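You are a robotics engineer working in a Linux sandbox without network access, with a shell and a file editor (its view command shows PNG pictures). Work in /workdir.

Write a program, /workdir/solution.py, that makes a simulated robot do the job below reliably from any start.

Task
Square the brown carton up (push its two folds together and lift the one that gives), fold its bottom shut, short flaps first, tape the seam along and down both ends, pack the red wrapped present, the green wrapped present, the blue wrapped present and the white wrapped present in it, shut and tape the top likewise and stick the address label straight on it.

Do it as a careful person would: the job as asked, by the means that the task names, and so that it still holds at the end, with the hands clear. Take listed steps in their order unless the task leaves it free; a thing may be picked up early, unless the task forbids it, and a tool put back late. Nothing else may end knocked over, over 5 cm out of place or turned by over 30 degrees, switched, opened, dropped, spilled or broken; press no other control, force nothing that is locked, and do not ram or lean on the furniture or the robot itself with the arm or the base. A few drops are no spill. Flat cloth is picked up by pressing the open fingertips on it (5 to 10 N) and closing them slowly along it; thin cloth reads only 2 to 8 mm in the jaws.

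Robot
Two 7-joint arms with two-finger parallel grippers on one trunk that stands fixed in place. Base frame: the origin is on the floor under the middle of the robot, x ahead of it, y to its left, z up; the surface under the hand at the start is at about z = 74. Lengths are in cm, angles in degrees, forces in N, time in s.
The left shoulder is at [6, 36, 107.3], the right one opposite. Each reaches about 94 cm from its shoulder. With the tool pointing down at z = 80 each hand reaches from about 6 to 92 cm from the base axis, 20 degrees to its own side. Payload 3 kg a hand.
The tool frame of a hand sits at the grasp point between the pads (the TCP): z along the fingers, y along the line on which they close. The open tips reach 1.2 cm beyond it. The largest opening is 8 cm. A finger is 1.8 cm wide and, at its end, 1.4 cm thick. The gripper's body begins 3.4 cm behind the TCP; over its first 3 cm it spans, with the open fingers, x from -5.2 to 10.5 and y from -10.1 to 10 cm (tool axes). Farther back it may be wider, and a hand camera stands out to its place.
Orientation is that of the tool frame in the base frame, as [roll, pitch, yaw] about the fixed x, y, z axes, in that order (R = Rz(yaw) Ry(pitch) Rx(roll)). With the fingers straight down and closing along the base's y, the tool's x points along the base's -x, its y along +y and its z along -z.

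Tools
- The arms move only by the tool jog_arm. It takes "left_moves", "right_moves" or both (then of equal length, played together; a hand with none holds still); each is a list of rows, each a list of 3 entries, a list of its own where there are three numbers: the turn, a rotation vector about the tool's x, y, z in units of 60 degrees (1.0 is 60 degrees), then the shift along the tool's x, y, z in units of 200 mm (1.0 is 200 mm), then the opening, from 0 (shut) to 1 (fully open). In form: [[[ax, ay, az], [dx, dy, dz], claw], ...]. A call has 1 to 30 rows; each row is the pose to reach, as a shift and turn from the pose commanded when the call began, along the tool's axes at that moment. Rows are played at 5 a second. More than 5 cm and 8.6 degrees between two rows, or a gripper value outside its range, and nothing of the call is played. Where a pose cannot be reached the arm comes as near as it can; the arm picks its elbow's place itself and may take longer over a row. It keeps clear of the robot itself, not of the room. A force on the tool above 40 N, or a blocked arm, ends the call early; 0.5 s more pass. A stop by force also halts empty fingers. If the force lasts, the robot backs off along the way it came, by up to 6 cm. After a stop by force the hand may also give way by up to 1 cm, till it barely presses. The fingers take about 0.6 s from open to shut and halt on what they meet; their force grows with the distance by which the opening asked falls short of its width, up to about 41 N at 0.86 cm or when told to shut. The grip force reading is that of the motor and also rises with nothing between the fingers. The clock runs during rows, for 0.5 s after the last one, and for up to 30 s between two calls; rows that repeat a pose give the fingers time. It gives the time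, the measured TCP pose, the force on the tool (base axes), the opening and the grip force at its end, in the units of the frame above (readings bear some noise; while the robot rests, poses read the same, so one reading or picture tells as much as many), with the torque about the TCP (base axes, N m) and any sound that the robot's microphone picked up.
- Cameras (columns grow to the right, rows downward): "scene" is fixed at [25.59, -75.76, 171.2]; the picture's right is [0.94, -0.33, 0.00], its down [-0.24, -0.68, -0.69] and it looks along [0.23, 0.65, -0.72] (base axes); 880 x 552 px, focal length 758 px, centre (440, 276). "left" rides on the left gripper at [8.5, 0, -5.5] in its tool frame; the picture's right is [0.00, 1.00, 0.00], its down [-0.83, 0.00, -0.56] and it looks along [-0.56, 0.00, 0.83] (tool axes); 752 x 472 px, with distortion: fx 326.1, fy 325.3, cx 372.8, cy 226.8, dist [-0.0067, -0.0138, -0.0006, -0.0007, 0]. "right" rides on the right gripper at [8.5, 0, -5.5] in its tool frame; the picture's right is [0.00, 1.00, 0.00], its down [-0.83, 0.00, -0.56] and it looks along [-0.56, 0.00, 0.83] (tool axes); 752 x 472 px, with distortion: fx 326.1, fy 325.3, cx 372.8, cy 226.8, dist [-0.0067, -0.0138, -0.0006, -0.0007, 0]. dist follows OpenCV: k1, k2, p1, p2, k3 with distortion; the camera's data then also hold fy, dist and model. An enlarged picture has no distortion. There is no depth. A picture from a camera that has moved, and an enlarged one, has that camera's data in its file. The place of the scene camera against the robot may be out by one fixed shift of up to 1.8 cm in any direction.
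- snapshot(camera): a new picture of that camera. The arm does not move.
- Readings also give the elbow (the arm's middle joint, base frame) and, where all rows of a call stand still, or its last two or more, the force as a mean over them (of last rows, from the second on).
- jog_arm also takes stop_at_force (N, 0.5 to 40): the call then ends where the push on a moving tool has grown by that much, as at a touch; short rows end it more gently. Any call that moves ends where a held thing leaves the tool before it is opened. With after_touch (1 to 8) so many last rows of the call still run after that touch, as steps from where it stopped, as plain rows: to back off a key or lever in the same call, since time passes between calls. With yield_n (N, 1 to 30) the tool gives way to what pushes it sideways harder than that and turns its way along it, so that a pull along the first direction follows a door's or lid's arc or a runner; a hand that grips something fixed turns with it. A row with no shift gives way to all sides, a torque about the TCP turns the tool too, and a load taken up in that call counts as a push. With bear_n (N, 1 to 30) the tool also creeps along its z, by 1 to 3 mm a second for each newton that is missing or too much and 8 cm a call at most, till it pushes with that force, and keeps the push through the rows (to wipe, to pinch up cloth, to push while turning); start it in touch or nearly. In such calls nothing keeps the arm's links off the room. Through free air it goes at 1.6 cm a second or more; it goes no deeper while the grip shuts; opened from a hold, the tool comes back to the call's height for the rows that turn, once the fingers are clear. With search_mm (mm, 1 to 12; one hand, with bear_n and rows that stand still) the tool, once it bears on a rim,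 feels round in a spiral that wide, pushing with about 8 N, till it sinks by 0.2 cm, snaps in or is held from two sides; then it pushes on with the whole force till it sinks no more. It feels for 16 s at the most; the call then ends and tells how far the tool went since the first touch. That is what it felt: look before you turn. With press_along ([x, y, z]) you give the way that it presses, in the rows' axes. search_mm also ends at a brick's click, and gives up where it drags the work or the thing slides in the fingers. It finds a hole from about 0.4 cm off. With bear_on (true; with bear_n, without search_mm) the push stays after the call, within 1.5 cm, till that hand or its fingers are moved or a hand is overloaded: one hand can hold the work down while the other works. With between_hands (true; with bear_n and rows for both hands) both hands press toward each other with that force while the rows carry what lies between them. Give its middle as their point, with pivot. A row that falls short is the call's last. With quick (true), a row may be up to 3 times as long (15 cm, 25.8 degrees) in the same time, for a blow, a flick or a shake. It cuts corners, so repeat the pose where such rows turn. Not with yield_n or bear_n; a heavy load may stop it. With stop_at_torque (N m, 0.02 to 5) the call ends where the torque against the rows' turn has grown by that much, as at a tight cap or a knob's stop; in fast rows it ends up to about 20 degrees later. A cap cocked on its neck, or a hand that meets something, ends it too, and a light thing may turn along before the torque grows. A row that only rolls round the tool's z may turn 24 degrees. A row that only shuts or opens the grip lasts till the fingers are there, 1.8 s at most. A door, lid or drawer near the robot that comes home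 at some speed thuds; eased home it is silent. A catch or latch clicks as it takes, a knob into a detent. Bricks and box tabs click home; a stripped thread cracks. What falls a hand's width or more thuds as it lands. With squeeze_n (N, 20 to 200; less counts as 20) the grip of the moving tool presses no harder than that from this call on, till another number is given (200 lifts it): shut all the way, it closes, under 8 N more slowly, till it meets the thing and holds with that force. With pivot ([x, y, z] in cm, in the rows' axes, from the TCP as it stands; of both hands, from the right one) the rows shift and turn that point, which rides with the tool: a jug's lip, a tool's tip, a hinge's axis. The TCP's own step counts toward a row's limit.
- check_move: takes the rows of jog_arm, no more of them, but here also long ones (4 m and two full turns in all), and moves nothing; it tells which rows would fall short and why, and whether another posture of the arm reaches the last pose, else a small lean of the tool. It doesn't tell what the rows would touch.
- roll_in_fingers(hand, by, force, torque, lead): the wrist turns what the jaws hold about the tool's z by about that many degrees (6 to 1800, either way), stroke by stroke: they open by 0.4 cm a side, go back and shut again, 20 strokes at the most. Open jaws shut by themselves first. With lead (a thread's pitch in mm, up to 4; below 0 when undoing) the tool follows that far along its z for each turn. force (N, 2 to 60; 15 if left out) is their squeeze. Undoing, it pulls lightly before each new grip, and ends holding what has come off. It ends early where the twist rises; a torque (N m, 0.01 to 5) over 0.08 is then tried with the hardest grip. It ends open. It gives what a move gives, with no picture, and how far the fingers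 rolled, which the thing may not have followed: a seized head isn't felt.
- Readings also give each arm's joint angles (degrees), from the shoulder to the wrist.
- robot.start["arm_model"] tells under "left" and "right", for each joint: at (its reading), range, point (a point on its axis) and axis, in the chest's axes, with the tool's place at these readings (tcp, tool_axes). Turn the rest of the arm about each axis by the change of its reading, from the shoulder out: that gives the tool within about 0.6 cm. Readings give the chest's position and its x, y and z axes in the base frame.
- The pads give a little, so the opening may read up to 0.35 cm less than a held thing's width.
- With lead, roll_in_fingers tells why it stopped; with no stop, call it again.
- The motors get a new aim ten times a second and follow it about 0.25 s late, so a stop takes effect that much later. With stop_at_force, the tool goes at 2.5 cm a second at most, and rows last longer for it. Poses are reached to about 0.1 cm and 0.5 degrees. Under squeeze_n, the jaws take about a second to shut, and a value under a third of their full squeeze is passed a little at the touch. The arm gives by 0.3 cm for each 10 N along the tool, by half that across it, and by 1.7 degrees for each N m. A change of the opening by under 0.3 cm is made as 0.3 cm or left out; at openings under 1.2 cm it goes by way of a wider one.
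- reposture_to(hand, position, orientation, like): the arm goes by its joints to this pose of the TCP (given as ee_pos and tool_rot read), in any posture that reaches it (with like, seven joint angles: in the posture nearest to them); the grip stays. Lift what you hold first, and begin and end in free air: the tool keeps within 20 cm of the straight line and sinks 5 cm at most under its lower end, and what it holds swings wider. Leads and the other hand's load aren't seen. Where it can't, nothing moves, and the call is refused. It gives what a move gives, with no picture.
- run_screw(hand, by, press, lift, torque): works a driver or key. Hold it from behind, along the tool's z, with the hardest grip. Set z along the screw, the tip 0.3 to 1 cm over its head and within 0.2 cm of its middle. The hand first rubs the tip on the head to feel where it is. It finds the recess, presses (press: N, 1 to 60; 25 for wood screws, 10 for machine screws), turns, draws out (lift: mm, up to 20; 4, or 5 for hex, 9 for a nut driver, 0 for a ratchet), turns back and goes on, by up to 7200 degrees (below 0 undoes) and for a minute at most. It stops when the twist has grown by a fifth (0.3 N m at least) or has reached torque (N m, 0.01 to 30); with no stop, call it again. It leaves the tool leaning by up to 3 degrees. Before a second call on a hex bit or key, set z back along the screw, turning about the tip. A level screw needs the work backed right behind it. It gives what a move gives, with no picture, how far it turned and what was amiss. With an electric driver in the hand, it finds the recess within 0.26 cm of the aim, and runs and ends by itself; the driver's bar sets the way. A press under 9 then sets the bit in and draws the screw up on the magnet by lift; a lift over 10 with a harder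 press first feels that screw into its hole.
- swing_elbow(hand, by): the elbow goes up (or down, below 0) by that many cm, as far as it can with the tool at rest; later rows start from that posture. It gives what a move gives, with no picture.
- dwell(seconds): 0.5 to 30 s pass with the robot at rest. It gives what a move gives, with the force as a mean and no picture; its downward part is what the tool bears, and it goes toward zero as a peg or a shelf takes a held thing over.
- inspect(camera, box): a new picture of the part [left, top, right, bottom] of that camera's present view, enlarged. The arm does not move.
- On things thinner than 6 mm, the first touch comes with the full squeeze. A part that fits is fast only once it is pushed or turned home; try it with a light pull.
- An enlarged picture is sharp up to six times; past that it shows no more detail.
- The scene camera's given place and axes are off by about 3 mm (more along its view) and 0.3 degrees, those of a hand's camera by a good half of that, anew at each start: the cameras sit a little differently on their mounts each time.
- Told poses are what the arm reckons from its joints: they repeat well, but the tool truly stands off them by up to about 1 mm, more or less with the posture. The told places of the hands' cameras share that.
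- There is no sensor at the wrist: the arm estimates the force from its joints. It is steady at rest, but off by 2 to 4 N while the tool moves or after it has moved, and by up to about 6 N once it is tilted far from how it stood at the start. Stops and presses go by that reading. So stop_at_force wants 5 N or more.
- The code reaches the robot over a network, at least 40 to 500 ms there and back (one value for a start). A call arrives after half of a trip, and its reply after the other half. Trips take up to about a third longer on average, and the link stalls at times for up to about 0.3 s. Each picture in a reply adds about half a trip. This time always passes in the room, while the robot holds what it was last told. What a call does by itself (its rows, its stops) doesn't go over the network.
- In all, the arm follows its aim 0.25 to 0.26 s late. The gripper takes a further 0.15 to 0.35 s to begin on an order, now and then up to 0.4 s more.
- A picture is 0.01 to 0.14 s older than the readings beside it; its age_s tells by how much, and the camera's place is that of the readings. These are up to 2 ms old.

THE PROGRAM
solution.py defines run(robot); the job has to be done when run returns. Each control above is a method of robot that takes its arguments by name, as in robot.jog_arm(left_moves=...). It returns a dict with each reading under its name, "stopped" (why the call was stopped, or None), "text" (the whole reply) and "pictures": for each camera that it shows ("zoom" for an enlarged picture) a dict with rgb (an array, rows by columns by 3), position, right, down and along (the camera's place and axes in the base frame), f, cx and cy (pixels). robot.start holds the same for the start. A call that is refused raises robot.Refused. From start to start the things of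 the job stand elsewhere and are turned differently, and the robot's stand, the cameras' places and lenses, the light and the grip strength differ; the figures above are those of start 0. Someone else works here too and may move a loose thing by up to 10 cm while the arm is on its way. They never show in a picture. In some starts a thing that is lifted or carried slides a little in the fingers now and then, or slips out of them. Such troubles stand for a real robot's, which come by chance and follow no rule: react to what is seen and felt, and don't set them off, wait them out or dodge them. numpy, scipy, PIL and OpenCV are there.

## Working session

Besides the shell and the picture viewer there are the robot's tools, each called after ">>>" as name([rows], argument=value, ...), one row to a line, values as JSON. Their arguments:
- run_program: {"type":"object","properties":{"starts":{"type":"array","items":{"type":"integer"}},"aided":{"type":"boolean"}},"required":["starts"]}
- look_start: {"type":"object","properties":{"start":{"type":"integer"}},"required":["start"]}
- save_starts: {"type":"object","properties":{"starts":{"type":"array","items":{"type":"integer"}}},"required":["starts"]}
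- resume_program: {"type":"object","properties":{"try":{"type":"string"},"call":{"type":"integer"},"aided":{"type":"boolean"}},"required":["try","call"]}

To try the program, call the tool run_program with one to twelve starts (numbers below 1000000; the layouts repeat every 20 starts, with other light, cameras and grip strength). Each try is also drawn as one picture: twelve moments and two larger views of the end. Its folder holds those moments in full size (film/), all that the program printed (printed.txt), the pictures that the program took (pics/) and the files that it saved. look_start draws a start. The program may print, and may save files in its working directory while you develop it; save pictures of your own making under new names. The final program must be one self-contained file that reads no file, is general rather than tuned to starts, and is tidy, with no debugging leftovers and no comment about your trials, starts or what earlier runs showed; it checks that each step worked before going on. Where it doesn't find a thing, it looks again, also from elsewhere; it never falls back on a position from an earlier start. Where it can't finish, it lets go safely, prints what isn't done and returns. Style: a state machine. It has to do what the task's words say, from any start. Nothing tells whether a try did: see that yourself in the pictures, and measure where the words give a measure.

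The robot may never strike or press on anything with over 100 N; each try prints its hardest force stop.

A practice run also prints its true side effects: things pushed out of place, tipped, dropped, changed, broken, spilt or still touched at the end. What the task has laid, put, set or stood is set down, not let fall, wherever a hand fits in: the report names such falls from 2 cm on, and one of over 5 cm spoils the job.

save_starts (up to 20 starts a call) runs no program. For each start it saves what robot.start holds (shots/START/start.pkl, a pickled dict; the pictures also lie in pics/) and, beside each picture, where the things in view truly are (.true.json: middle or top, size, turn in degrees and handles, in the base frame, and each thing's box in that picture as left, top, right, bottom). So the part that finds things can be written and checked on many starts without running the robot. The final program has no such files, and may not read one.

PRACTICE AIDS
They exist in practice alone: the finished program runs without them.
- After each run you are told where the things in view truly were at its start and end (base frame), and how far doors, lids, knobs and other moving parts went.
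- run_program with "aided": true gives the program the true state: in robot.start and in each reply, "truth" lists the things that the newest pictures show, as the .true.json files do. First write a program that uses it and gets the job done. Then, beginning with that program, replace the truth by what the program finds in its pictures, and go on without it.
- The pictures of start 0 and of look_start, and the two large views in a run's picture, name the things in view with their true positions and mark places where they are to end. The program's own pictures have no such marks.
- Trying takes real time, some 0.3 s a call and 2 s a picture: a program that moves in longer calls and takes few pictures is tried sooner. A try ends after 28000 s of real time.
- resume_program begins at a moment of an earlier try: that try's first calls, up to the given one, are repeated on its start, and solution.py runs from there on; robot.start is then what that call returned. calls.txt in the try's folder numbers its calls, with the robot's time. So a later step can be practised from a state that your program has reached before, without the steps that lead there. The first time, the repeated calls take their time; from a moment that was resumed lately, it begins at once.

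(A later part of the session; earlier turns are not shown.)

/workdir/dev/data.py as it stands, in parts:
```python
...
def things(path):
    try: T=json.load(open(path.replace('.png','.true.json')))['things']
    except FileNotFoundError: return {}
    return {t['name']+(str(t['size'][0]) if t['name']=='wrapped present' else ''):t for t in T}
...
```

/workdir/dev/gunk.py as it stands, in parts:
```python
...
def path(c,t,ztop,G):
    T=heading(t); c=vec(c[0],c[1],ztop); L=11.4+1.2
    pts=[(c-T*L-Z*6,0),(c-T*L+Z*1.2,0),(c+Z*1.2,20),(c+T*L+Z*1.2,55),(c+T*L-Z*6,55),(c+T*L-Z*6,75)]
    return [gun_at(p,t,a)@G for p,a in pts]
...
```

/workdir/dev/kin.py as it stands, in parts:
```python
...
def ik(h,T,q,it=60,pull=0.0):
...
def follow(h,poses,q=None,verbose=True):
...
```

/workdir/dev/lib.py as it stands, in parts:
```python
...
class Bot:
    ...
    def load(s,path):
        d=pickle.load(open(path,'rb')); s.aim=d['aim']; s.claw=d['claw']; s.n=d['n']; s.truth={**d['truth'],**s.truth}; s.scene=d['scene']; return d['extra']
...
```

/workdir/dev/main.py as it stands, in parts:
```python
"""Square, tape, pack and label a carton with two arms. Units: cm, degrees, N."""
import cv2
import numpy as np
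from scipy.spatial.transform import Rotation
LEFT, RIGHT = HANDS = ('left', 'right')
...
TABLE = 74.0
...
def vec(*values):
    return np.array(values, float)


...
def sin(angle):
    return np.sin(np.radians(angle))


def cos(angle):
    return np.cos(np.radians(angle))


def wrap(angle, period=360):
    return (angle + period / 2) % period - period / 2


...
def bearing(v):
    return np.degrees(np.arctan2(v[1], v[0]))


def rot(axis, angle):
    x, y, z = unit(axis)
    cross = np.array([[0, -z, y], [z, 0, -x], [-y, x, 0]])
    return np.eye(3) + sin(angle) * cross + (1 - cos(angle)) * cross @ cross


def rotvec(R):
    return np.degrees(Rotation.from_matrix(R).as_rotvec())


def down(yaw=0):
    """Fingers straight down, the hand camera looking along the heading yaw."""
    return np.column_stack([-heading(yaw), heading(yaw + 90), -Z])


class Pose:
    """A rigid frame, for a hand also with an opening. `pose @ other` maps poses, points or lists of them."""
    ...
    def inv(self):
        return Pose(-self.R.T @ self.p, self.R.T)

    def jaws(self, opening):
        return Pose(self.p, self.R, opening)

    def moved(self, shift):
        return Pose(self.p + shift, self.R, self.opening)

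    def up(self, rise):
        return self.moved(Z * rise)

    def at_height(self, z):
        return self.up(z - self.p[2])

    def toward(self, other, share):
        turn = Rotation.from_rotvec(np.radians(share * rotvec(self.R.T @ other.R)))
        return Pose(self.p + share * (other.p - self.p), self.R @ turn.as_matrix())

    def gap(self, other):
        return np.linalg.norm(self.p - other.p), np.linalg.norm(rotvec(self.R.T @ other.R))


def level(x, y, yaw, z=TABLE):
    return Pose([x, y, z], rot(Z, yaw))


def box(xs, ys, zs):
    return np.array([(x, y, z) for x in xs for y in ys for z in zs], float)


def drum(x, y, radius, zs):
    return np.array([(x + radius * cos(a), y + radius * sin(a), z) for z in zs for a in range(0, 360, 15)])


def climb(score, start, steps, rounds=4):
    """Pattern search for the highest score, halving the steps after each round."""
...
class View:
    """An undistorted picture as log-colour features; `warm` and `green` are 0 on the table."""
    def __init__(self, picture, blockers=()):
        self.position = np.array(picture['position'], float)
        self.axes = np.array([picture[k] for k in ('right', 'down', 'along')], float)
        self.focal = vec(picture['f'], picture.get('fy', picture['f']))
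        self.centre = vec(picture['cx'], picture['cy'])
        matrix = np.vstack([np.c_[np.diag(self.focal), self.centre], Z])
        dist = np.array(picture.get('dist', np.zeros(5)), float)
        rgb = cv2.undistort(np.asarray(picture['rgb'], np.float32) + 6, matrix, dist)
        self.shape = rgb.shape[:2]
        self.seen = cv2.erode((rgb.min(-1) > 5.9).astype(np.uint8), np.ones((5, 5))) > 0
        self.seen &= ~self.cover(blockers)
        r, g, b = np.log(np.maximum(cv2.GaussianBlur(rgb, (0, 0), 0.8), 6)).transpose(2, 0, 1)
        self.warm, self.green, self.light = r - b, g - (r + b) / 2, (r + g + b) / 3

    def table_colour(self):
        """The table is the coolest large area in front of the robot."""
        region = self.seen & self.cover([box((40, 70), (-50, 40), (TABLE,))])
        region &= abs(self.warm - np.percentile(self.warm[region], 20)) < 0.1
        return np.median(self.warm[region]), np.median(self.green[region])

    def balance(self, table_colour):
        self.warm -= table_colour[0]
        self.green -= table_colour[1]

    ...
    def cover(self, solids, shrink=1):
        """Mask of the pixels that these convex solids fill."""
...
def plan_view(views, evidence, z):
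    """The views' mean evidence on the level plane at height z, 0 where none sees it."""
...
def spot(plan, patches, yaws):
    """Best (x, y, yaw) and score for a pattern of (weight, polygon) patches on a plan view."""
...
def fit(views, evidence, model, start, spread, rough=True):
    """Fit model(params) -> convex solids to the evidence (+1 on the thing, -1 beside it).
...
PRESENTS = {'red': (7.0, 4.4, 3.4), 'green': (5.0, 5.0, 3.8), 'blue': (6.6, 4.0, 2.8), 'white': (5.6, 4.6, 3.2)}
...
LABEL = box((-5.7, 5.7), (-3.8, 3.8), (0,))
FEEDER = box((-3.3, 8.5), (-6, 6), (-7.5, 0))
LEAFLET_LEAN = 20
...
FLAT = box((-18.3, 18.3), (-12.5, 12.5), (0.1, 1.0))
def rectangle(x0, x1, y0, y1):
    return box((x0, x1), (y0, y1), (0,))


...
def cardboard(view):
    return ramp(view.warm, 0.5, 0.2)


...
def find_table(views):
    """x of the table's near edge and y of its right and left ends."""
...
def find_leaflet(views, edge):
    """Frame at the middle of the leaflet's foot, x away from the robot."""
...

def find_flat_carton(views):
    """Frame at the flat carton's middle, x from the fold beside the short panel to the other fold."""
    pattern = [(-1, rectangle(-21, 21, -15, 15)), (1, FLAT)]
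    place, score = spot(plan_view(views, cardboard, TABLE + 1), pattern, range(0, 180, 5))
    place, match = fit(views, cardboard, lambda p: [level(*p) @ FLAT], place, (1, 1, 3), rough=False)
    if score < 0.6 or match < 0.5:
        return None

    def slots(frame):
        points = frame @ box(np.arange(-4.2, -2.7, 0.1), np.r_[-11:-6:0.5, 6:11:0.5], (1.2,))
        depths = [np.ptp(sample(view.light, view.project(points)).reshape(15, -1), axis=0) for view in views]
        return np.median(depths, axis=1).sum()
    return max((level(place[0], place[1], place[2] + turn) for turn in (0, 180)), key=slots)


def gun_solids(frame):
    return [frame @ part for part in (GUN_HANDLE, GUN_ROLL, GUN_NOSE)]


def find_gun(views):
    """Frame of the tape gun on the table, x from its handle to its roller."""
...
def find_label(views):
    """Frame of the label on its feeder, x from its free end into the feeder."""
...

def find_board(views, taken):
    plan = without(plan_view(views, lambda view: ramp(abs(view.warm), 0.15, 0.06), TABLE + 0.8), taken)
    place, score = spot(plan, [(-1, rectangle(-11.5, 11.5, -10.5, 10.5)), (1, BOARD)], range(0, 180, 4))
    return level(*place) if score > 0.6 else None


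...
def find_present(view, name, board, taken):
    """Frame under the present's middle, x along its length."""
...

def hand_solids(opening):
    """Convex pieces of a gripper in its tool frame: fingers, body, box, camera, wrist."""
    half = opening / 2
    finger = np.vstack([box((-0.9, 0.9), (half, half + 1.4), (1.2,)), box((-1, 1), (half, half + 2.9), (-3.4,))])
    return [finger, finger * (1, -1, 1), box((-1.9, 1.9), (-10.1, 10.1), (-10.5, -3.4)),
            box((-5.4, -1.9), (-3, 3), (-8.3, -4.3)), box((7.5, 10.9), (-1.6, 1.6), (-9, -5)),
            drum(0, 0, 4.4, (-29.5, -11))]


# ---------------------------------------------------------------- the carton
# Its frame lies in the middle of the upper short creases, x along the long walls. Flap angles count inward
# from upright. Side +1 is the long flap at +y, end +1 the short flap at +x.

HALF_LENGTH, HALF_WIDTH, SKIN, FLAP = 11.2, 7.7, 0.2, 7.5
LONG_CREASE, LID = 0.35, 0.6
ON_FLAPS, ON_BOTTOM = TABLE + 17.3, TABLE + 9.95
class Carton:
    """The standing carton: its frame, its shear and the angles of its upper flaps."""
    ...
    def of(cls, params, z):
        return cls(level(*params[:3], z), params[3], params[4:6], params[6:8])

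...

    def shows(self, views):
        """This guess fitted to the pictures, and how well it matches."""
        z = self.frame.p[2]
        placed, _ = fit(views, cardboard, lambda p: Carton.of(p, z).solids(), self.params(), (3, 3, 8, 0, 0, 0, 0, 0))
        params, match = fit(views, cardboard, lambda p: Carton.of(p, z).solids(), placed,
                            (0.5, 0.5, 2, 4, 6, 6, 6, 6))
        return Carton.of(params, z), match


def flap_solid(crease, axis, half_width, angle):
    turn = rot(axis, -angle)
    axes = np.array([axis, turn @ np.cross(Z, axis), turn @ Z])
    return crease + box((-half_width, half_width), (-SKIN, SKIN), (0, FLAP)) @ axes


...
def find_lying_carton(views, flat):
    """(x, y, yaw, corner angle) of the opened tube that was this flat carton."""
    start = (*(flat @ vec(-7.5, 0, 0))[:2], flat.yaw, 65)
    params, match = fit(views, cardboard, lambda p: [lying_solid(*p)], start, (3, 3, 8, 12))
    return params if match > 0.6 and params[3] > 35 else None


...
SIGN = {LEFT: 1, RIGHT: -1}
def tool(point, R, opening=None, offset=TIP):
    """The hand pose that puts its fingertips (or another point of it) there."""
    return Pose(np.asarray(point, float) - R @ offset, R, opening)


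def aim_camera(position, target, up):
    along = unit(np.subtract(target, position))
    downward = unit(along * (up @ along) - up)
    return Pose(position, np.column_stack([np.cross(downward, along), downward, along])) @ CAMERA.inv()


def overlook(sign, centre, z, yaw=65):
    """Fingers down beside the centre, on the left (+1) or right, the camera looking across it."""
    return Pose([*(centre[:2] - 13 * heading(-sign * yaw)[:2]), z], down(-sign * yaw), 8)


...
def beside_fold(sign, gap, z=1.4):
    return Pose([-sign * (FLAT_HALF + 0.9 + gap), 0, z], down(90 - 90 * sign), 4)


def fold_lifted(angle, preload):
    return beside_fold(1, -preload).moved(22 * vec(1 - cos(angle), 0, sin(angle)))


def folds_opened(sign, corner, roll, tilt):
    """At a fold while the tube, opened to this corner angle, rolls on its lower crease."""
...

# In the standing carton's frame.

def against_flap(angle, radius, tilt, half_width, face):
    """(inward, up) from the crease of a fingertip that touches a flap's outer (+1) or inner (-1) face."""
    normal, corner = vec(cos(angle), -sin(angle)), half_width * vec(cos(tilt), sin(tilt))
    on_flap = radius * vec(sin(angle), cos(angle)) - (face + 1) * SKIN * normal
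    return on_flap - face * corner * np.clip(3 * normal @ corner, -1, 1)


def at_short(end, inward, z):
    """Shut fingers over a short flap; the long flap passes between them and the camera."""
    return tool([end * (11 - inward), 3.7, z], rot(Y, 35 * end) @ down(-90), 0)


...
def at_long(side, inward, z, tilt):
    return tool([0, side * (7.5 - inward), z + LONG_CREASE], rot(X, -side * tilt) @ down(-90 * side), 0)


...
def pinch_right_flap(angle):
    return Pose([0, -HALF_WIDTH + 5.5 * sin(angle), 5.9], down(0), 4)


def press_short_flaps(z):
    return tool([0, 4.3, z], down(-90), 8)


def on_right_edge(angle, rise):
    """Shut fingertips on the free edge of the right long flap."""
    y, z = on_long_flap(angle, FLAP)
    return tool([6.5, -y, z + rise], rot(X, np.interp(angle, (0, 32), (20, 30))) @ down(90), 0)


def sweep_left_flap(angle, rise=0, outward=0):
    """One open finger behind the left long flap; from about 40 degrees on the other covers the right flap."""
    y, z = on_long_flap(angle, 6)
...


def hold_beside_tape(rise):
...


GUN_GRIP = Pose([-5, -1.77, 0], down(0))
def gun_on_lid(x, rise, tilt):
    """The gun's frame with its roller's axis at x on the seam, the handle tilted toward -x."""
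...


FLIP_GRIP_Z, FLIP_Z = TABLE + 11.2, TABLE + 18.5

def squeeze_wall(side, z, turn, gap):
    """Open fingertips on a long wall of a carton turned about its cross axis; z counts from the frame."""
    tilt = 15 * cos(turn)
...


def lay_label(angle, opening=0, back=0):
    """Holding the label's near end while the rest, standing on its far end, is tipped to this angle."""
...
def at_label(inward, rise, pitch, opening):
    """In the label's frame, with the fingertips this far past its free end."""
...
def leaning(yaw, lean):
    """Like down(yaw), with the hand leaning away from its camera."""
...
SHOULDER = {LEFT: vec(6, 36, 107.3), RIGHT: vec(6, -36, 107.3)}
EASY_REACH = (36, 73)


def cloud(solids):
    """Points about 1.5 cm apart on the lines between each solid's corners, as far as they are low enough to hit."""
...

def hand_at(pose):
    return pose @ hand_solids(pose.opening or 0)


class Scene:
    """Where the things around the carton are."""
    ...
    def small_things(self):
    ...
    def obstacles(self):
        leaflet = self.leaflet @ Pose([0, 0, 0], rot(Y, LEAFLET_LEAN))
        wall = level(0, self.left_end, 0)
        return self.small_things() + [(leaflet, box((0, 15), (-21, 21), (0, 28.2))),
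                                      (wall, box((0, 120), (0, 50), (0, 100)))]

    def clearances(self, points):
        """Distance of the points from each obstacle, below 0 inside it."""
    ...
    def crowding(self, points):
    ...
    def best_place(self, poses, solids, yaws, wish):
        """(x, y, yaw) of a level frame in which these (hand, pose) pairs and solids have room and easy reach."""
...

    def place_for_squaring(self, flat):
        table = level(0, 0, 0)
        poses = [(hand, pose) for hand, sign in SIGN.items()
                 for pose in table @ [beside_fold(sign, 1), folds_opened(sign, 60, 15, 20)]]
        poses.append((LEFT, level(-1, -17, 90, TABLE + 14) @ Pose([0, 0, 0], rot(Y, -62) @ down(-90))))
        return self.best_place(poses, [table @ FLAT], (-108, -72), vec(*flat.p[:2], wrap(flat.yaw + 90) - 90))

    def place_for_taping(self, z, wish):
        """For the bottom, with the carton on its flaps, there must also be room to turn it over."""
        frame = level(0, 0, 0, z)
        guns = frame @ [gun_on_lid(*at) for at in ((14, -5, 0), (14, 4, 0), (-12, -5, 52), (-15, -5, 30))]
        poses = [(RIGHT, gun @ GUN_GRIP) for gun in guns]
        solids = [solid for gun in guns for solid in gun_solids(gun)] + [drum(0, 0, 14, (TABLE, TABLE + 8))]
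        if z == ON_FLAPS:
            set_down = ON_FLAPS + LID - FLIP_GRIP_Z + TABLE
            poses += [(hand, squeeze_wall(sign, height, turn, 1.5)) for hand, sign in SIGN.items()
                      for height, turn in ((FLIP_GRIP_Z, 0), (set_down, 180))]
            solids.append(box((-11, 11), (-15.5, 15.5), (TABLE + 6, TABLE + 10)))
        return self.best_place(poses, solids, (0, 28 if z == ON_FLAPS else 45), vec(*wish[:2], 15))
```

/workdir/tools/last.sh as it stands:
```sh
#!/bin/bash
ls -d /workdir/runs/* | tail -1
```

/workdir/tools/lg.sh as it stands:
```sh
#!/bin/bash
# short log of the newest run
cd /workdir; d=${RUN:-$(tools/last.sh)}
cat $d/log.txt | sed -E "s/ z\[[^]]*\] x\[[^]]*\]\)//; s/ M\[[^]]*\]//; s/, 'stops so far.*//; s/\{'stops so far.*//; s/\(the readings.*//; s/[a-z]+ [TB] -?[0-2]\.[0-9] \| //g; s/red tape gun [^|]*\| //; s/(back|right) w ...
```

```bash
cd /workdir; RUN=runs/023_start10 tools/lg.sh | head -16; RUN=runs/032_start10 tools/lg.sh | grep -v truth | head -24 | sed -E 's/ err .* q/ q/'; cat > /tmp/k2.py <<'E'
import sys,time; sys.path.insert(0,'/workdir/dev')
import kin, lib, numpy as np
from main import *
L=lambda P: lib.Pose(P.p,P.R)
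def start(h,c):
    P=overlook(SIGN[h],c,112); return kin.ik(h,L(P),[0,10,20 if h==LEFT else 0,115,0,55,-50 if h==LEFT else -65],it=100)[0]
p=vec(52,-15,28)
for d in (1,-1):
  for h in HANDS:
    q=start(h,p)
    for z,t,g in ((100,0,4),(85,0,0),(92.5,90,0),(92.5,180,0),(80.7,180,0),(100,180,8)):
        q,w=kin.follow(h,[L(level(*p,0)@squeeze_wall(SIGN[h],z,t*d,g))],q,verbose=False); print(d,h,z,t,q.round().astype(int).tolist(),np.round(w,1))
E
python3 /tmp/k2.py
```

```text
    l P([44.63,-12.03,99.7] err [0.03,0.07,-0.2] 0.3 F[-0.4,-1.1,0.2] o5.03 g0.0 q[2,19,58,121,-74,51,17]
    l P([51.34,-11.9,87.74] err [0.04,0.2,-0.16] 0.3 F[-4.6,0.4,-0.2] o5.03 g0.1 q[18,38,40,116,-114,65,45]
    l P([51.39,-11.93,89.31] err [0.09,0.17,-0.09] 0.9 F[-1.2,-0.7,1.0] o0.35 g33.5 q[17,37,42,116,-114,66,44]
  [43] truth pinched: front T 3.6 | back B -16.1 | C [59.9,-1.2,75.8] y-91.0 t9
    l P([64.25,-13.54,104.95] err [0.05,0.06,-0.05] 0.6 F[-1.7,1.3,-1.1] o0.35 g34.3 q[15,56,54,52,-43,88,-35]
  [45] truth hanging: back B -4.8 | C [50.0,-10.0,92.8] y-90.0 t84
    l P([64.24,-13.53,104.91] err [0.04,0.07,-0.09] 0.4 F[-1.2,0.3,-2.4] o0.35 g34.1 q[16,57,54,51,-43,88,-35]
    l P([64.26,-13.52,98.82] err [0.06,0.08,-0.18] 0.4 F[1.0,1.5,0.6] o0.35 g34.1 q[13,58,53,59,-44,81,-33]
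    l P([64.26,-13.49,97.18] err [0.06,0.11,0.18] 0.7 F[-1.4,0.8,5.7] o0.35 g33.7 q[12,60,54,60,-46,80,-32]
  [49] truth down: C [49.4,-9.8,86.6] y-90.0 t90
#50 t=65.6 grip 
    l P([64.27,-13.47,97.18] err [0.07,0.13,0.18] 0.7 F[-2.0,1.6,-0.4] o4.06 g0.0 q[12,60,54,60,-46,80,-33]
    l P([64.25,-13.45,106.92] err [0.05,0.15,-0.08] 0.1 F[1.6,0.1,0.8] o4.06 g0.1 q[17,57,54,46,-42,91,-37]
    l P([58.01,0.02,114.99] err [0.01,0.02,-0.01] 0.2 F[-1.8,-0.5,-0.6] o4.06 g0.1 q[-17,24,64,89,-22,80,18]
    r P([49.99,-35.15,110.04] err [-0.01,-0.15,0.04] 0.4 F[1.0,-1.5,-1.9] o4.06 g0.1 q[-37,-24,34,135,15,66,-11]
  [53] truth : left wall 75.1 | C [49.4,-9.8,86.6] y-90.0 t90
#150 t=234.5 repose 
    r P([55.05,-34.98,108.01] q[-2,-10,3,129,1,61,-104]
#151 t=237.0 repose 
    l P([52.0,14.99,108.03] q[6,-8,17,126,3,62,-52]
    l P([53.28,3.71,99.58] q[15,6,8,137,113,55,-146]
    r P([60.19,-21.92,99.65] q[-5,24,0,111,65,93,-138]
#153 t=241.5  {'stopped': 'stopped in row 5 (left hand): the force on the tool passed its limit at 60 N 
    l P([53.74,1.8,86.61] q[16,26,8,131,120,58,-161]
    r P([59.71,-20.17,86.54] q[-5,39,2,108,66,86,-148]
    l P([54.49,-0.25,85.49] q[17,30,8,127,121,58,-162]
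    r P([59.17,-18.16,85.58] q[-4,39,3,110,68,84,-149]
    l P([54.48,-0.21,92.65] q[17,19,9,130,119,55,-154]
    r P([59.17,-18.13,92.89] q[-4,30,4,113,67,86,-144]
    l P([54.48,-0.4,92.34] q[7,26,16,131,122,71,-74]
    r P([59.12,-17.97,92.49] q[-4,37,1,109,74,99,-58]
    l P([54.42,-0.18,92.74] q[1,21,26,130,117,50,23]
    r P([59.16,-18.1,92.87] q[4,30,-6,112,70,89,35]
    l P([54.46,-0.28,82.44] q[3,37,23,124,118,53,12]
    r P([59.19,-18.17,82.54] q[3,43,-4,107,71,86,28]
    l P([54.47,-0.34,80.98] q[3,40,22,123,118,54,10]
    r P([59.21,-18.24,81.06] q[3,45,-4,106,71,86,27]
    l P([53.76,1.8,81.01] q[1,38,22,126,117,55,10]
    r P([59.6,-20.12,81.02] q[3,46,-6,104,70,88,27]
    l P([52.11,7.74,102.93] q[-6,-2,24,142,107,59,39]
1 left 100 0 [22, -1, 19, 143, 148, 41, -160] [ 0.   0.  16.2]
1 left 85 0 [25, 27, 15, 133, 154, 53, -177] [ 0.   0.  10.1]
1 left 92.5 90 [-31, 52, 66, 134, 144, 48, -117] [ 0.   0.  12.9]
1 left 92.5 180 [-9, 24, 50, 134, 153, 40, -3] [0.  0.  7.2]
1 left 80.7 180 [-9, 48, 45, 128, 150, 45, -21] [ 0.   0.  11.6]
1 left 100 180 [-30, -18, 69, 152, 146, 52, 35] [ 0.   0.  12.7]
1 right 100 0 [5, 30, -17, 102, 58, 111, -144] [ 0.   0.  36.6]
1 right 85 0 [6, 43, -13, 104, 60, 100, -155] [ 0.   0.  53.9]
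1 right 92.5 90 [10, 43, -21, 102, 69, 120, -63] [ 0.   0.  54.6]
1 right 92.5 180 [22, 38, -32, 106, 66, 111, 27] [ 0.  0. 57.]
1 right 80.7 180 [19, 52, -28, 100, 69, 107, 19] [ 0.   0.  46.8]
1 right 100 180 [15, 38, -35, 94, 64, 122, 32] [ 0.   0.  51.4]
-1 left 100 0 [22, -1, 19, 143, 148, 41, -160] [ 0.   0.  16.2]
-1 left 85 0 [25, 27, 15, 133, 154, 53, -177] [ 0.   0.  10.1]
-1 left 92.5 90 [117, 57, -68, 143, 164, 80, -209] [ 5.6 18.6  0. ]
-1 left 92.5 180 [142, 99, -75, 143, 164, 68, -209] [ 8.4 50.8  0. ]
-1 left 80.7 180 [152, 99, -62, 138, 164, 57, -209] [16.9 51.1  0. ]
-1 left 100 180 [149, 99, -77, 160, 164, 79, -209] [ 9.1 51.1  0. ]
-1 right 100 0 [5, 30, -17, 102, 58, 111, -144] [ 0.   0.  36.6]
-1 right 85 0 [6, 43, -13, 104, 60, 100, -155] [ 0.   0.  53.9]
-1 right 92.5 90 [-69, 89, 74, 108, -1, 79, -196] [0.  0.  9.9]
-1 right 92.5 180 [-79, 99, 91, 117, -46, 79, -209] [ 5.6 54.8  0. ]
-1 right 80.7 180 [-83, 99, 80, 113, -51, 76, -209] [11.4 66.   0. ]
-1 right 100 180 [-72, 99, 105, 106, -43, 91, -209] [ 4.9 49.4  0. ]
```

```bash
cd /workdir; cat > /tmp/k3.py <<'E'
import sys,time,pickle; sys.path.insert(0,'/workdir/dev')
import kin, lib, numpy as np
from main import *
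L=lambda P: lib.Pose(P.p,P.R)
def start(h,c):
    P=overlook(SIGN[h],c,112); return kin.ik(h,L(P),[0,10,20 if h==LEFT else 0,115,0,55,-50 if h==LEFT else -65],it=100)[0]
W=pickle.load(open('/workdir/dev/worlds.pkl','rb'))
for n,w in sorted(W.items()):
    s=Scene(); s.edge,s.right_end,s.left_end=w['tab']; s.leaflet,s.gun,s.label,s.feeder,s.board=w['leaf'],w['gun'],w['lab'],w['lab'],w['board']; s.presents=w['P']
    for F in [s.leaflet,s.gun,s.label,s.board,*s.presents.values(),w['flat']]: F.opening=None
    F=w['flat']; o=[n,vec(*F.p[:2],F.yaw).round().astype(int).tolist()]
    c=s.clearances(cloud([x for sg in (1,-1) for p in F@[beside_fold(sg,1),folds_opened(sg,60,15,20)] for x in hand_at(p)]))
    names=['feed','lab','board','gh','groll','gnose']+list(s.presents)+['leaf','wall']; o+=['%.1f'%c.min(),names[c.argmin()]]
    for yaw in (F.yaw,-90,-80):
      for pitch in (62,50):
        G=level(*F.p[:2],yaw)
        q,m=kin.follow(LEFT,[L(p) for p in G@[level(-1,-17,90,26)@Pose([0,0,0],rot(Y,-40)@down(-90)),level(-1,-17,90,14)@Pose([0,0,0],rot(Y,-pitch)@down(-90)),level(-1,-10,90,14)@Pose([0,0,0],rot(Y,-pitch)@down(-90))]],start(LEFT,F.p),verbose=False)
        o.append('%d/%d'%(q[4],q[5]))
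      o.append('|')
    print(*o)
E
python3 /tmp/k3.py
```

```text
0 [55, -4, -173] -3.1 leaf 8/0 19/3 | -116/68 -107/57 | -103/72 -95/60 |
1 [52, -10, -99] 0.9 red -121/65 -112/54 | -108/68 -100/56 | -96/73 -89/62 |
2 [53, -9, -85] -0.7 groll -103/68 -95/57 | -109/66 -100/54 | -97/71 -89/60 |
3 [69, -1, -87] 0.4 groll -116/47 -103/36 | -121/45 -107/34 | -106/52 -95/42 |
4 [59, -18, -75] 0.4 groll -84/68 -75/61 | -100/56 -89/47 | -89/64 -80/56 |
5 [55, -14, -71] 0.4 groll -84/75 -76/66 | -104/61 -94/51 | -92/68 -84/59 |
6 [51, -16, -62] 0.4 groll -75/86 -69/77 | -101/65 -92/55 | -90/72 -82/63 |
7 [62, -9, -116] -1.1 feed -150/39 -134/24 | -110/53 -99/42 | -98/60 -88/51 |
8 [49, -16, -115] -0.7 groll -134/56 -122/46 | -100/68 -92/58 | -90/75 -83/65 |
9 [61, -16, -108] 0.4 groll -128/41 -113/29 | -102/54 -91/45 | -91/62 -81/54 |
10 [61, -14, -90] 0.4 groll -105/54 -94/44 | -105/54 -94/44 | -93/61 -84/53 |
11 [57, -16, -91] -0.7 groll -103/58 -93/48 | -103/58 -92/49 | -91/66 -82/57 |
12 [57, -8, -111] -1.1 feed -144/26 -142/9 | -111/61 -101/49 | -99/67 -90/56 |
13 [51, -2, -63] 0.4 gnose -87/86 -82/75 | -31/-8 -33/-6 | -52/15 -48/14 |
14 [58, -13, -65] 0.8 groll -79/77 -72/69 | -106/58 -95/48 | -94/65 -85/56 |
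15 [52, -9, -86] -1.6 groll -105/71 -96/59 | -109/70 -101/58 | -97/74 -90/62 |
16 [52, -8, -107] -1.1 feed 0/-32 -21/-26 | -111/70 -103/58 | -99/74 -91/62 |
17 [46, -13, -79] -0.7 groll -92/80 -85/69 | -103/75 -96/63 | -92/79 -86/68 |
18 [51, -9, -90] 0.4 groll -110/71 -101/59 | -110/70 -101/59 | -97/74 -90/63 |
19 [55, -9, -91] 1.7 feed -112/64 -102/52 | -110/64 -101/52 | -98/70 -90/59 |
```

```bash
cd /workdir; python3 - <<'E'
s=open('src/p3_things.py').read()
a=s.index("def hand_solids")
s=s[:a]+'''def hand_solids(opening):
    """Convex pieces of a gripper in its tool frame: fingers, body, box, camera, wrist."""
    half = opening / 2
    finger = np.vstack([box((-0.9, 0.9), (half, half + 1.4), (1.2,)), box((-1, 1), (half, half + 2.9), (-3.4,))])
    camera = np.array([(x, y, z) for x, z in ((7.5, -6.1), (9.3, -4.9), (10.9, -6.9), (9, -9)) for y in (-1.6, 1.6)])
    return [finger, finger * (1, -1, 1), box((-1.9, 1.9), (-10.1, 10.1), (-10.5, -3.4)),
            box((-5.4, -1.9), (-3, 3), (-8.3, -4.3)), camera, drum(0, 0, 4.4, (-29.5, -11))]


def hand_at(pose):
    return pose @ hand_solids(pose.opening or 0)
'''
s=s.replace('''def find_flat_carton(views):
    """Frame at the flat carton's middle, x from the fold beside the short panel to the other fold."""
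    pattern = [(-1, rectangle(-21, 21, -15, 15)), (1, FLAT)]
    place, score = spot(plan_view(views, cardboard, TABLE + 1), pattern, range(0, 180, 5))
    place, match = fit(views, cardboard, lambda p: [level(*p) @ FLAT], place, (1, 1, 3), rough=False)
    if score < 0.6 or match < 0.5:
        return None
''','''def follow_flat_carton(views, flat):
    place, match = fit(views, cardboard, lambda p: [level(*p) @ FLAT], (*flat.p[:2], flat.yaw), (3, 3, 8))
    return level(*place) if match > 0.6 else None


def find_flat_carton(views):
    """Frame at the flat carton's middle, x from the fold beside the short panel to the other fold."""
    pattern = [(-1, rectangle(-21, 21, -15, 15)), (1, FLAT)]
    place, score = spot(plan_view(views, cardboard, TABLE + 1), pattern, range(0, 180, 5))
    flat = follow_flat_carton(views, level(*place))
    if score < 0.6 or flat is None:
        return None
''').replace("return max((level(place[0], place[1], place[2] + turn) for turn in (0, 180)), key=slots)","return max((flat, flat @ level(0, 0, 180, 0)), key=slots)")
s=s.replace('''def find_board''','''def find_label_on_lid(view, guess):
    """Frame of the label where it lies flat on the carton."""
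    place, match = fit([view], lambda view: -cardboard(view), lambda p: [level(*p, guess.p[2]) @ LABEL],
                       (*guess.p[:2], guess.yaw), (0.7, 0.7, 5), rough=False)
    return level(*place, guess.p[2]) if match > 0.5 else None


def find_board''')
open('src/p3_things.py','w').write(s)

s=open('src/p2_vision.py').read()
s=s.replace("        self.seen &= ~self.cover(blockers)\n","        self.hide(blockers)\n")
s=s.replace('''    def table_colour(self):''','''    def hide(self, solids, margin=0.25):
        self.seen &= ~self.cover([solid + margin * np.sign(solid - solid.mean(0)) for solid in solids])

    def table_colour(self):''')
open('src/p2_vision.py','w').write(s)

s=open('src/p6_scene.py').read()
s=s.replace('''def hand_at(pose):
    return pose @ hand_solids(pose.opening or 0)


''','')
s=s.replace('''        leaflet = self.leaflet @ Pose([0, 0, 0], rot(Y, LEAFLET_LEAN))
        wall = level(0, self.left_end, 0)
        return self.small_things() + [(leaflet, box((0, 15), (-21, 21), (0, 28.2))),
                                      (wall, box((0, 120), (0, 50), (0, 100)))]
''','''        things = self.small_things() + [(level(0, self.left_end, 0), WALL)]
        if self.leaflet:
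            things.append((self.leaflet @ Pose([0, 0, 0], rot(Y, LEAFLET_LEAN)), LEAFLET))
        return things
''').replace("EASY_REACH = (36, 73)\n","EASY_REACH = (36, 73)\nWALL = box((0, 120), (0, 50), (0, 100))\nLEAFLET = box((0, 15), (-21, 21), (0, 28.2))\n")
a=s.index("    def place_for_squaring"); b=s.index("    def place_for_taping")
s=s[:a]+'''    def place_for_squaring(self, flat):
        table = level(0, 0, 0)
        poses = [(hand, table @ beside_fold(sign, 1)) for hand, sign in SIGN.items()]
        poses.append((LEFT, level(-1, -5, 90, TABLE + 14) @ at_lying_flap(12, 0)))
        return level(*self.best_place(poses, [table @ FLAT], (-95, -72), vec(*flat.p[:2], -85)))

    def way_to_slide(self, flat, goal):
        """Frames of the flat carton on a way that bends round what it would meet."""
        outline = cloud([FLAT])

        def way(bend):
            return [flat.toward(goal, share).moved(vec(*bend, 0) * sin(180 * share))
                    for share in np.linspace(0, 1, 13)[1:]]
        bend, _ = climb(lambda b: -sum(self.crowding(frame @ outline) for frame in way(b)) - b @ b / 4,
                        (0, 0), (2, 2), 2)
        return way(bend)

'''+s[b:]
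s=s.replace("return self.best_place(poses, solids, (0, 28 if z == ON_FLAPS else 45), vec(*wish[:2], 15))","return level(*self.best_place(poses, solids, (0, 21 if z == ON_FLAPS else 40), vec(*wish[:2], 15)), z)")
s=s.replace('''            set_down = ON_FLAPS + LID - FLIP_GRIP_Z + TABLE
''','').replace("(set_down, 180)","(FLIP_END_Z, 180)")
open('src/p6_scene.py','w').write(s)

s=open('src/p5_poses.py').read()
s=s.replace('''# In the standing carton's frame.
''','''def at_lying_flap(out, rise, pitch=62, opening=5):
    """In a frame on the crease of the lying tube's upper bottom flap, x into the tube."""
    return Pose([-out, 0, rise], rot(Y, -pitch) @ down(-90), opening)


# In the standing carton's frame.
''').replace("FLIP_GRIP_Z, FLIP_Z = TABLE + 11.2, TABLE + 18.5","FLIP_GRIP_Z, FLIP_Z, FLIP_END_Z = TABLE + 11.2, TABLE + 18.5, TABLE + 6.7")
open('src/p5_poses.py','w').write(s)
E
cat > src/p7_arms.py <<'E'


# ---------------------------------------------------------------- the robot

class Trouble(Exception):
    """A step did not work."""


class Arms:
    """Moves the hands through poses in the base frame and keeps their readings."""

    def __init__(self, robot):
        self.robot, self.sounds, self.table_colour = robot, [], {}
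        self.read(robot.start)
        self.aim = dict(self.pose)

    def read(self, reply):
        self.sounds += str(reply.get('heard') or '').replace(',', ' ').split()
        if 'left_ee_pos' in reply:
            self.pose = {hand: Pose(reply[f'{hand}_ee_pos'],
                                    Rotation.from_euler('xyz', reply[f'{hand}_tool_rot'], degrees=True).as_matrix(),
                                    reply[f'{hand}_opening']) for hand in HANDS}
            self.force = {hand: np.array(reply[f'{hand}_force']) for hand in HANDS}
            self.joints = {hand: np.array(reply[f'{hand}_joint angles']) for hand in HANDS}

    def call(self, tool_name, **arguments):
        try:
            reply = getattr(self.robot, tool_name)(**arguments)
        except self.robot.Refused as refusal:
            raise Trouble(f'{tool_name} was refused: {refusal}')
        self.read(reply)
        return reply

    def rows(self, paths, step, turn):
        """The hands' paths in step with each other, cut into rows of at most step cm and turn degrees."""
        rows = [{hand: self.aim[hand] for hand in paths}]
        for index in range(max(map(len, paths.values()))):
            start, goal = rows[-1], {hand: path[min(index, len(path) - 1)] for hand, path in paths.items()}
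            count = int(np.ceil(max(max(np.divide(start[hand].gap(goal[hand]), (step, turn))) for hand in paths)
                                - 1e-6)) or 1
            rows += [{hand: start[hand].toward(goal[hand], share) for hand in paths}
                     for share in np.arange(1, count + 1) / count]
        return rows[1:]

    def move(self, left=None, right=None, step=4.5, turn=8, **options):
        """Go through these poses; True if stop_at_force ended the move at a touch."""
        paths = {hand: path if isinstance(path, list) else [path]
                 for hand, path in zip(HANDS, (left, right)) if path is not None}
        rows = self.rows(paths, step, turn)
        for part in np.array_split(rows, -(-len(rows) // 30)):
            moves = {f'{hand}_moves': [self.jog_row(hand, row[hand]) for row in part] for hand in paths}
            reply = self.call('jog_arm', **moves, **options)
            problem = reply['stopped'] or next((key for key in reply if 'out of reach' in key), None)
            for hand in paths:
                if not problem:
                    self.aim[hand] = part[-1][hand]
                if problem or 'bear_n' in options:
                    kept = self.aim[hand].opening == part[-1][hand].opening
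                    self.aim[hand] = self.pose[hand].jaws(self.aim[hand].opening) if kept else self.pose[hand]
            if problem and 'as much as was asked' in problem:
                return True
            if problem:
                raise Trouble(problem.split(';')[0])
        return False

    def jog_row(self, hand, pose):
        change = self.aim[hand].inv() @ pose
        return [(rotvec(change.R) / 60).tolist(), (change.p / 20).tolist(), float(np.clip(pose.opening / 8, 0, 1))]

    def move_both(self, frame, pose_of, stations, **options):
        """Mirrored moves: pose_of(sign, *station) in the frame, for each station in turn."""
        return self.move(**{hand: [frame @ pose_of(sign, *np.atleast_1d(station)) for station in stations]
                            for hand, sign in SIGN.items()}, **options)

    def travel(self, above, **goals):
        """Up to this height, across, and down to the goals."""
        self.move(**{hand: [self.aim[hand].up(max(above - self.aim[hand].p[2], 0)),
                            goal.up(max(above - goal.p[2], 0)), goal] for hand, goal in goals.items()})

    def grip(self, hand, opening, **options):
        """The opening that the fingers come to."""
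        self.move(**{hand: self.aim[hand].jaws(opening)}, **options)
        return self.pose[hand].opening

    def unwind(self):
        """With the fingers down in free air: bring arms that have wound themselves up back to elbow up."""
        for hand, sign in SIGN.items():
            aim, third = self.aim[hand], 10 + 10 * sign
            if abs(self.joints[hand][2] - third) > 25 or abs(self.joints[hand][4]) > 60:
                like = [0, 10, third, 115, 0, 55, float(sign * bearing(-aim.R[:, 0]) + 20)]
                self.call('reposture_to', hand=hand, position=aim.p.tolist(), like=like,
                          orientation=Rotation.from_matrix(aim.R).as_euler('xyz', degrees=True).tolist())

    def look(self, hand, hidden=()):
        other = LEFT if hand == RIGHT else RIGHT
        picture = self.call('snapshot', camera=hand)['pictures'][hand]
        view = View(picture, hand_at(self.pose[hand])[:3] + hand_at(self.pose[other]) + list(hidden))
        if hand not in self.table_colour:
            self.table_colour[hand] = view.table_colour()
        view.balance(self.table_colour[hand])
        return view
E
python3 - <<'E'
s=open('/workdir/src/p1_geom.py').read()
s=s.replace('''        return Pose(self.p + share * (other.p - self.p), self.R @ turn.as_matrix())
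''','''        opening = self.opening
        if opening is not None and other.opening is not None:
            opening += share * (other.opening - opening)
        return Pose(self.p + share * (other.p - self.p), self.R @ turn.as_matrix(), opening)
''')
open('/workdir/src/p1_geom.py','w').write(s)
E
cat > src/p8_job.py <<'E'


# ---------------------------------------------------------------- the job

STEPS = ('square the carton', 'fold the bottom', 'tape the bottom', *(f'pack the {name} present' for name in PRESENTS),
         'fold the top', 'tape the top', 'stick the label on')
SURVEYS = (((50, 16, 126, 3), (44, -26, 126, 18)), ((40, 24, 128, 10), (56, -34, 128, 2)),
           ((60, 8, 126, 0), (38, -16, 128, 8)))

# The hand's body fits the carton only along its middle, so the presents go there in two stacks. For each:
# the hand's lean, its offset along the present, the present's place across the carton and its foot at release.
STOWAGE = {'red': (15, 1.6, -1.3, 1.4), 'green': (20, -1.0, 3.6, 1.1), 'blue': (0, 1.4, -3.6, 4.3),
           'white': (10, -1.0, 3.6, 4.7)}


def sweep(first, last, step=5):
    """Values from first to last, without the first."""
    return np.linspace(first, last, int(np.ceil(np.max(np.abs(np.subtract(last, first))) / step)) + 1)[1:]


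def expect(condition, complaint):
    if not condition:
        raise Trouble(complaint)


class Job:
    """Each state looks at what it needs, acts, checks the result and returns the next state."""

    def __init__(self, robot):
        self.arms, self.scene, self.done = Arms(robot), Scene(), set()
        self.flat = self.carton = self.place = self.tube = None
        self.end = 'bottom'
        self.gun_home = None
        self.setbacks = Counter()

    # ---- looking

    def clear_height(self):
        return (self.carton.frame.p[2] if self.carton else ON_FLAPS) + 12

    def clutter(self):
        return [frame @ solid for frame, solid in self.scene.small_things()]

    def overview(self, which=0):
        self.arms.travel(self.clear_height(), **{hand: aim_camera(vec(x, y, z), (x + ahead, y, TABLE), -X).jaws(8)
                                                 for hand, (x, y, z, ahead) in zip(HANDS, SURVEYS[which])})
        return [self.arms.look(hand) for hand in HANDS]

    def views_across(self, centre, z, yaw=65):
        self.arms.travel(self.clear_height(), **{hand: overlook(sign, centre, z, yaw) for hand, sign in SIGN.items()})
        self.arms.unwind()
        return [self.arms.look(hand, self.clutter()) for hand in HANDS]

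    def measure(self, *guesses):
        """Look at the standing carton and keep whichever guess, once fitted, shows it best."""
        frame = guesses[0].frame
        for yaw, rise in ((65, 28), (45, 34)):
            views = self.views_across(frame.p, min(frame.p[2] + rise, 121), yaw)
            carton, match = best_carton(views, guesses)
            if match > 0.6:
                self.carton = carton
                return carton
        raise Trouble('the carton is not seen as expected')

    def taken(self):
        """Where no present and no board can be."""
        scene = self.scene
        solids = [rectangle(0, scene.edge, -90, 90), rectangle(0, 120, scene.left_end, 90)]
        solids += gun_solids(scene.gun) + [scene.feeder @ FEEDER, scene.label @ LABEL]
        solids += [scene.leaflet @ rectangle(-0.5, 30, -25, 25)] if scene.leaflet else []
        return solids + (self.carton.solids()[:1] if self.carton else [self.flat @ FLAT])

    # ---- states

    def survey(self):
        scene, views = self.scene, []
        for which in range(len(SURVEYS)):
            views += self.overview(which)
            scene.edge, scene.right_end, scene.left_end = find_table(views)
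            scene.leaflet, scene.gun = find_leaflet(views, scene.edge), find_gun(views)
            scene.label = scene.feeder = find_label(views)
            self.flat = find_flat_carton(views)
            if self.flat and scene.gun and scene.label:
                scene.board = find_board(views, self.taken())
            if scene.board:
                scene.presents = {name: find_present(views[-2], name, scene.board, self.taken()) for name in PRESENTS}
                if all(scene.presents.values()) and scene.leaflet:
                    break
        expect(scene.board, 'the things of the job were not all found')
        return self.slide_carton

    def find_flat_again(self):
        for which in range(len(SURVEYS)):
            flat = find_flat_carton(self.overview(which))
            if flat:
                self.flat = flat
                return
        raise Trouble('the flat carton was not found')

    def follow_flat(self, hands):
        """True if the flat carton still lies about where it was seen."""
        flat = follow_flat_carton([self.arms.look(hand, self.clutter()) for hand in hands], self.flat)
        if flat and self.flat.gap(flat)[0] < 2 and self.flat.gap(flat)[1] < 5:
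            self.flat = flat
            return True
        self.find_flat_again()
        return False

    def slide_carton(self):
        """Slide the flat carton to where both hands fit beside its folds, the one that gives on the left."""
        arms, goal = self.arms, self.scene.place_for_squaring(self.flat)
        for _ in range(4):
            shift, turn = self.flat.gap(goal)
            if shift < 1.2 and turn < 4:
                break
            midway = self.flat.toward(goal, 0.5).yaw
            press = Pose([0, 0, 2.3], down(wrap(midway - 45, 180) + 45 - midway), 8)
            arms.travel(TABLE + 20, left=overlook(1, goal.p + 20 * Y, TABLE + 42), right=self.flat @ press.up(12))
            if not self.follow_flat(HANDS):
                continue
            arms.move(right=self.flat @ press.up(1), step=2.5)
            arms.move(right=self.flat @ press.up(-0.6), step=0.3)
            arms.move(right=[frame @ press.up(-0.6) for frame in self.scene.way_to_slide(self.flat, goal)],
                      step=1, turn=3)
            self.find_flat_again()
        expect(self.flat.gap(goal)[0] < 3 and self.flat.gap(goal)[1] < 10, 'the flat carton did not slide')
        return self.square

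    def square(self):
        """Push the folds together, lift the one that gives, and open the tube past square so that it stays open."""
        arms = self.arms
        arms.travel(TABLE + 20, **{hand: self.flat @ beside_fold(sign, 1, 16) for hand, sign in SIGN.items()})
        if not self.follow_flat(HANDS):
            return self.slide_carton
        flat, preload = self.flat, 0.72 + 0.2 * self.setbacks['square']
        arms.move_both(flat, beside_fold, [(1, 4)], step=2.5)
        expect(not arms.move_both(flat, beside_fold, [(1, 1.4)], step=0.5, stop_at_force=10),
               'a hand met something beside the carton')
        arms.move_both(flat, beside_fold, [-preload], step=0.25)
        arms.move(left=[flat @ fold_lifted(angle, preload) for angle in sweep(0, 35, 1.5)])
        stations = ((37.5, 0, 0), (60, 25, 10), (90, 40, 20), (115, 60, 32), (136, 78, 42), (110, 57, 30),
                    (85, 40, 22), (66, 30, 20))
        arms.move_both(flat, folds_opened, [at for pair in zip(stations, stations[1:]) for at in sweep(*pair, 3.5)])
        arms.move(left=arms.aim[LEFT].moved(flat.R @ vec(-8, 0, 4)),
                  right=arms.aim[RIGHT].moved(flat.R @ vec(3, 0, 10)), step=0.8)
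        return self.stand_up

    def stand_up(self):
        """Pinch the upper bottom flap and set the tube on its top flaps, its long walls across the robot."""
        arms = self.arms
        tube = find_lying_carton(self.views_across(self.flat.p, TABLE + 40), self.flat)
        if tube is None:
            self.find_flat_again()
            self.count_setback('square', 'the carton did not open')
            return self.slide_carton
        x, y, yaw, corner = tube
        crease = level(x, y, yaw) @ level(2 * HALF_WIDTH * cos(corner), -5.05, 90, SKIN + 2 * HALF_WIDTH * sin(corner))
        self.place = self.scene.place_for_taping(ON_FLAPS, self.flat.p)
        arms.travel(TABLE + 28, left=crease @ at_lying_flap(12, 12, 40), right=overlook(-1, self.place.p - 22 * Y, 112))
        arms.move(left=crease @ [at_lying_flap(11.5, 0.5), at_lying_flap(5.3, 0)], step=2)
        arms.move(left=[crease @ at_lying_flap(5.3, rise, 62, opening)
                        for rise, opening in ((0.3, 3), (0.8, 1.5)) + ((1.5, 0),) * 4])
        expect(arms.pose[LEFT].opening > 0.15, 'the flap was missed')
        standing = Carton(level(*self.place.p[:2], 90, ON_FLAPS), 85 - corner)
        pinch = standing.frame @ Pose([-HALF_WIDTH * cos(corner), -HALF_WIDTH * sin(corner), 5.65], down(180), 0)
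        arms.move(left=[crease @ at_lying_flap(5.3, 9, 62, 0), crease @ at_lying_flap(1, 16, 40, 0), pinch.up(8)],
                  step=2, turn=5)
        arms.move(left=pinch.up(2.5), step=1.5)
        arms.move(left=pinch.up(-1.2), step=0.4, stop_at_force=6)
        arms.grip(LEFT, 4)
        self.carton = standing
        self.measure(standing)
        self.done.add('square the carton')
        return self.fold_short_flaps

    def turn_carton(self, goal):
        """Pinch the right long flap and carry the open carton to the goal frame."""
        arms = self.arms
        for _ in range(3):
            carton = self.carton
            shift, turn = carton.frame.gap(goal)
            if shift < 2 and turn < 6:
                return
            pinch = pinch_right_flap(carton.long[-1])
            arms.travel(self.clear_height() + 2, left=overlook(1, goal.p + 14 * Y, self.clear_height() + 10),
                        right=carton.frame @ pinch.up(4))
            missed = arms.move(right=carton.frame @ pinch, step=0.5, stop_at_force=10) or arms.grip(RIGHT, 0) < 0.15
            if not missed:
                pinch = pinch.jaws(0)
                arms.move(right=[carton.frame.toward(goal, share) @ pinch.up(0.6) for share in np.linspace(0, 1, 17)]
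                          + [goal @ pinch], step=1.5)
                carton = carton.placed(goal)
            arms.grip(RIGHT, 4)
            self.measure(carton)
        raise Trouble('the carton did not turn')

    def fold_short_flaps(self):
        """Both at once and past level, so that they stay well bent."""
        arms = self.arms
        self.turn_carton(level(*self.place.p[:2], 90, self.place.p[2]))
        frame = self.carton.frame
        arms.travel(self.clear_height(), **{hand: frame @ at_short(sign, -4, 12) for hand, sign in SIGN.items()})
        arms.move_both(frame, at_short, [(-3.5, 4)], step=2)
        jammed = arms.move_both(frame, push_short, [0, *sweep(0, 120)], step=0.6, stop_at_force=18)
        reached = (frame.inv() @ arms.aim[LEFT]).p
        angle = np.clip(bearing([reached[2], 11 - reached[0]]), 0, 90) if jammed else 90
        arms.move_both(frame, push_short, [angle, 0.7 * angle, 0.45 * angle], step=1)
        arms.move_both(frame, at_short, [(0, 12)])
        self.measure(*(Carton(frame, 2, self.carton.long.values(), short) for short in ((57, 57), (0, 0))))
        expect(not jammed and min(self.carton.short.values()) > 30, 'the short flaps did not fold')
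        return self.fold_long_flaps

    def fold_long_flaps(self):
        """The right hand folds its flap over the short ones and anchors the carton; the left sweeps the other shut."""
        arms = self.arms
        self.turn_carton(self.place)
        frame, right, left = self.carton.frame, self.carton.long[-1], self.carton.long[1]
        arms.travel(self.clear_height(), left=frame @ press_short_flaps(11), right=frame @ on_right_edge(right, 4))
        arms.move(left=frame @ press_short_flaps(6), right=frame @ on_right_edge(right, 1))
        arms.move(left=frame @ press_short_flaps(-0.3), step=0.8)
        arms.move(right=frame @ on_right_edge(right, -0.5), step=0.3)
        arms.move(right=[frame @ on_right_edge(angle, -0.5) for angle in sweep(right, 32, 4)])
        arms.move(left=frame @ press_short_flaps(11), step=2.5)
        arms.move(left=frame @ sweep_left_flap(left, 6, 2.5))
        arms.move(right=[frame @ on_right_edge(angle, -0.4 + angle / 300) for angle in sweep(32, 90)], step=0.7)
        arms.move(left=frame @ sweep_left_flap(left, 0, 2.5), step=2)
        arms.move(left=[frame @ sweep_left_flap(angle) for angle in (left, *sweep(left, 62))], step=0.8)
        arms.move(right=frame @ [on_right_edge(90, 1.5), on_right_edge(55, 2), on_right_edge(20, 6)], step=1.2)
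        arms.move(left=[frame @ sweep_left_flap(angle) for angle in sweep(62, 90)] + [frame @ sweep_left_flap(90, -0.4)])
        return self.check_folded

    def check_folded(self):
        frame = self.carton.frame
        self.arms.move(right=frame @ Pose([2, -18, 20], down(90), 8))
        shut = Carton(frame, 2, (90, 90), (90, 90))
        self.carton, match = best_carton([self.arms.look(RIGHT, self.clutter())], [shut])
        expect(match > 0.6 and min(self.carton.long.values()) > 75, 'the long flaps are not shut')
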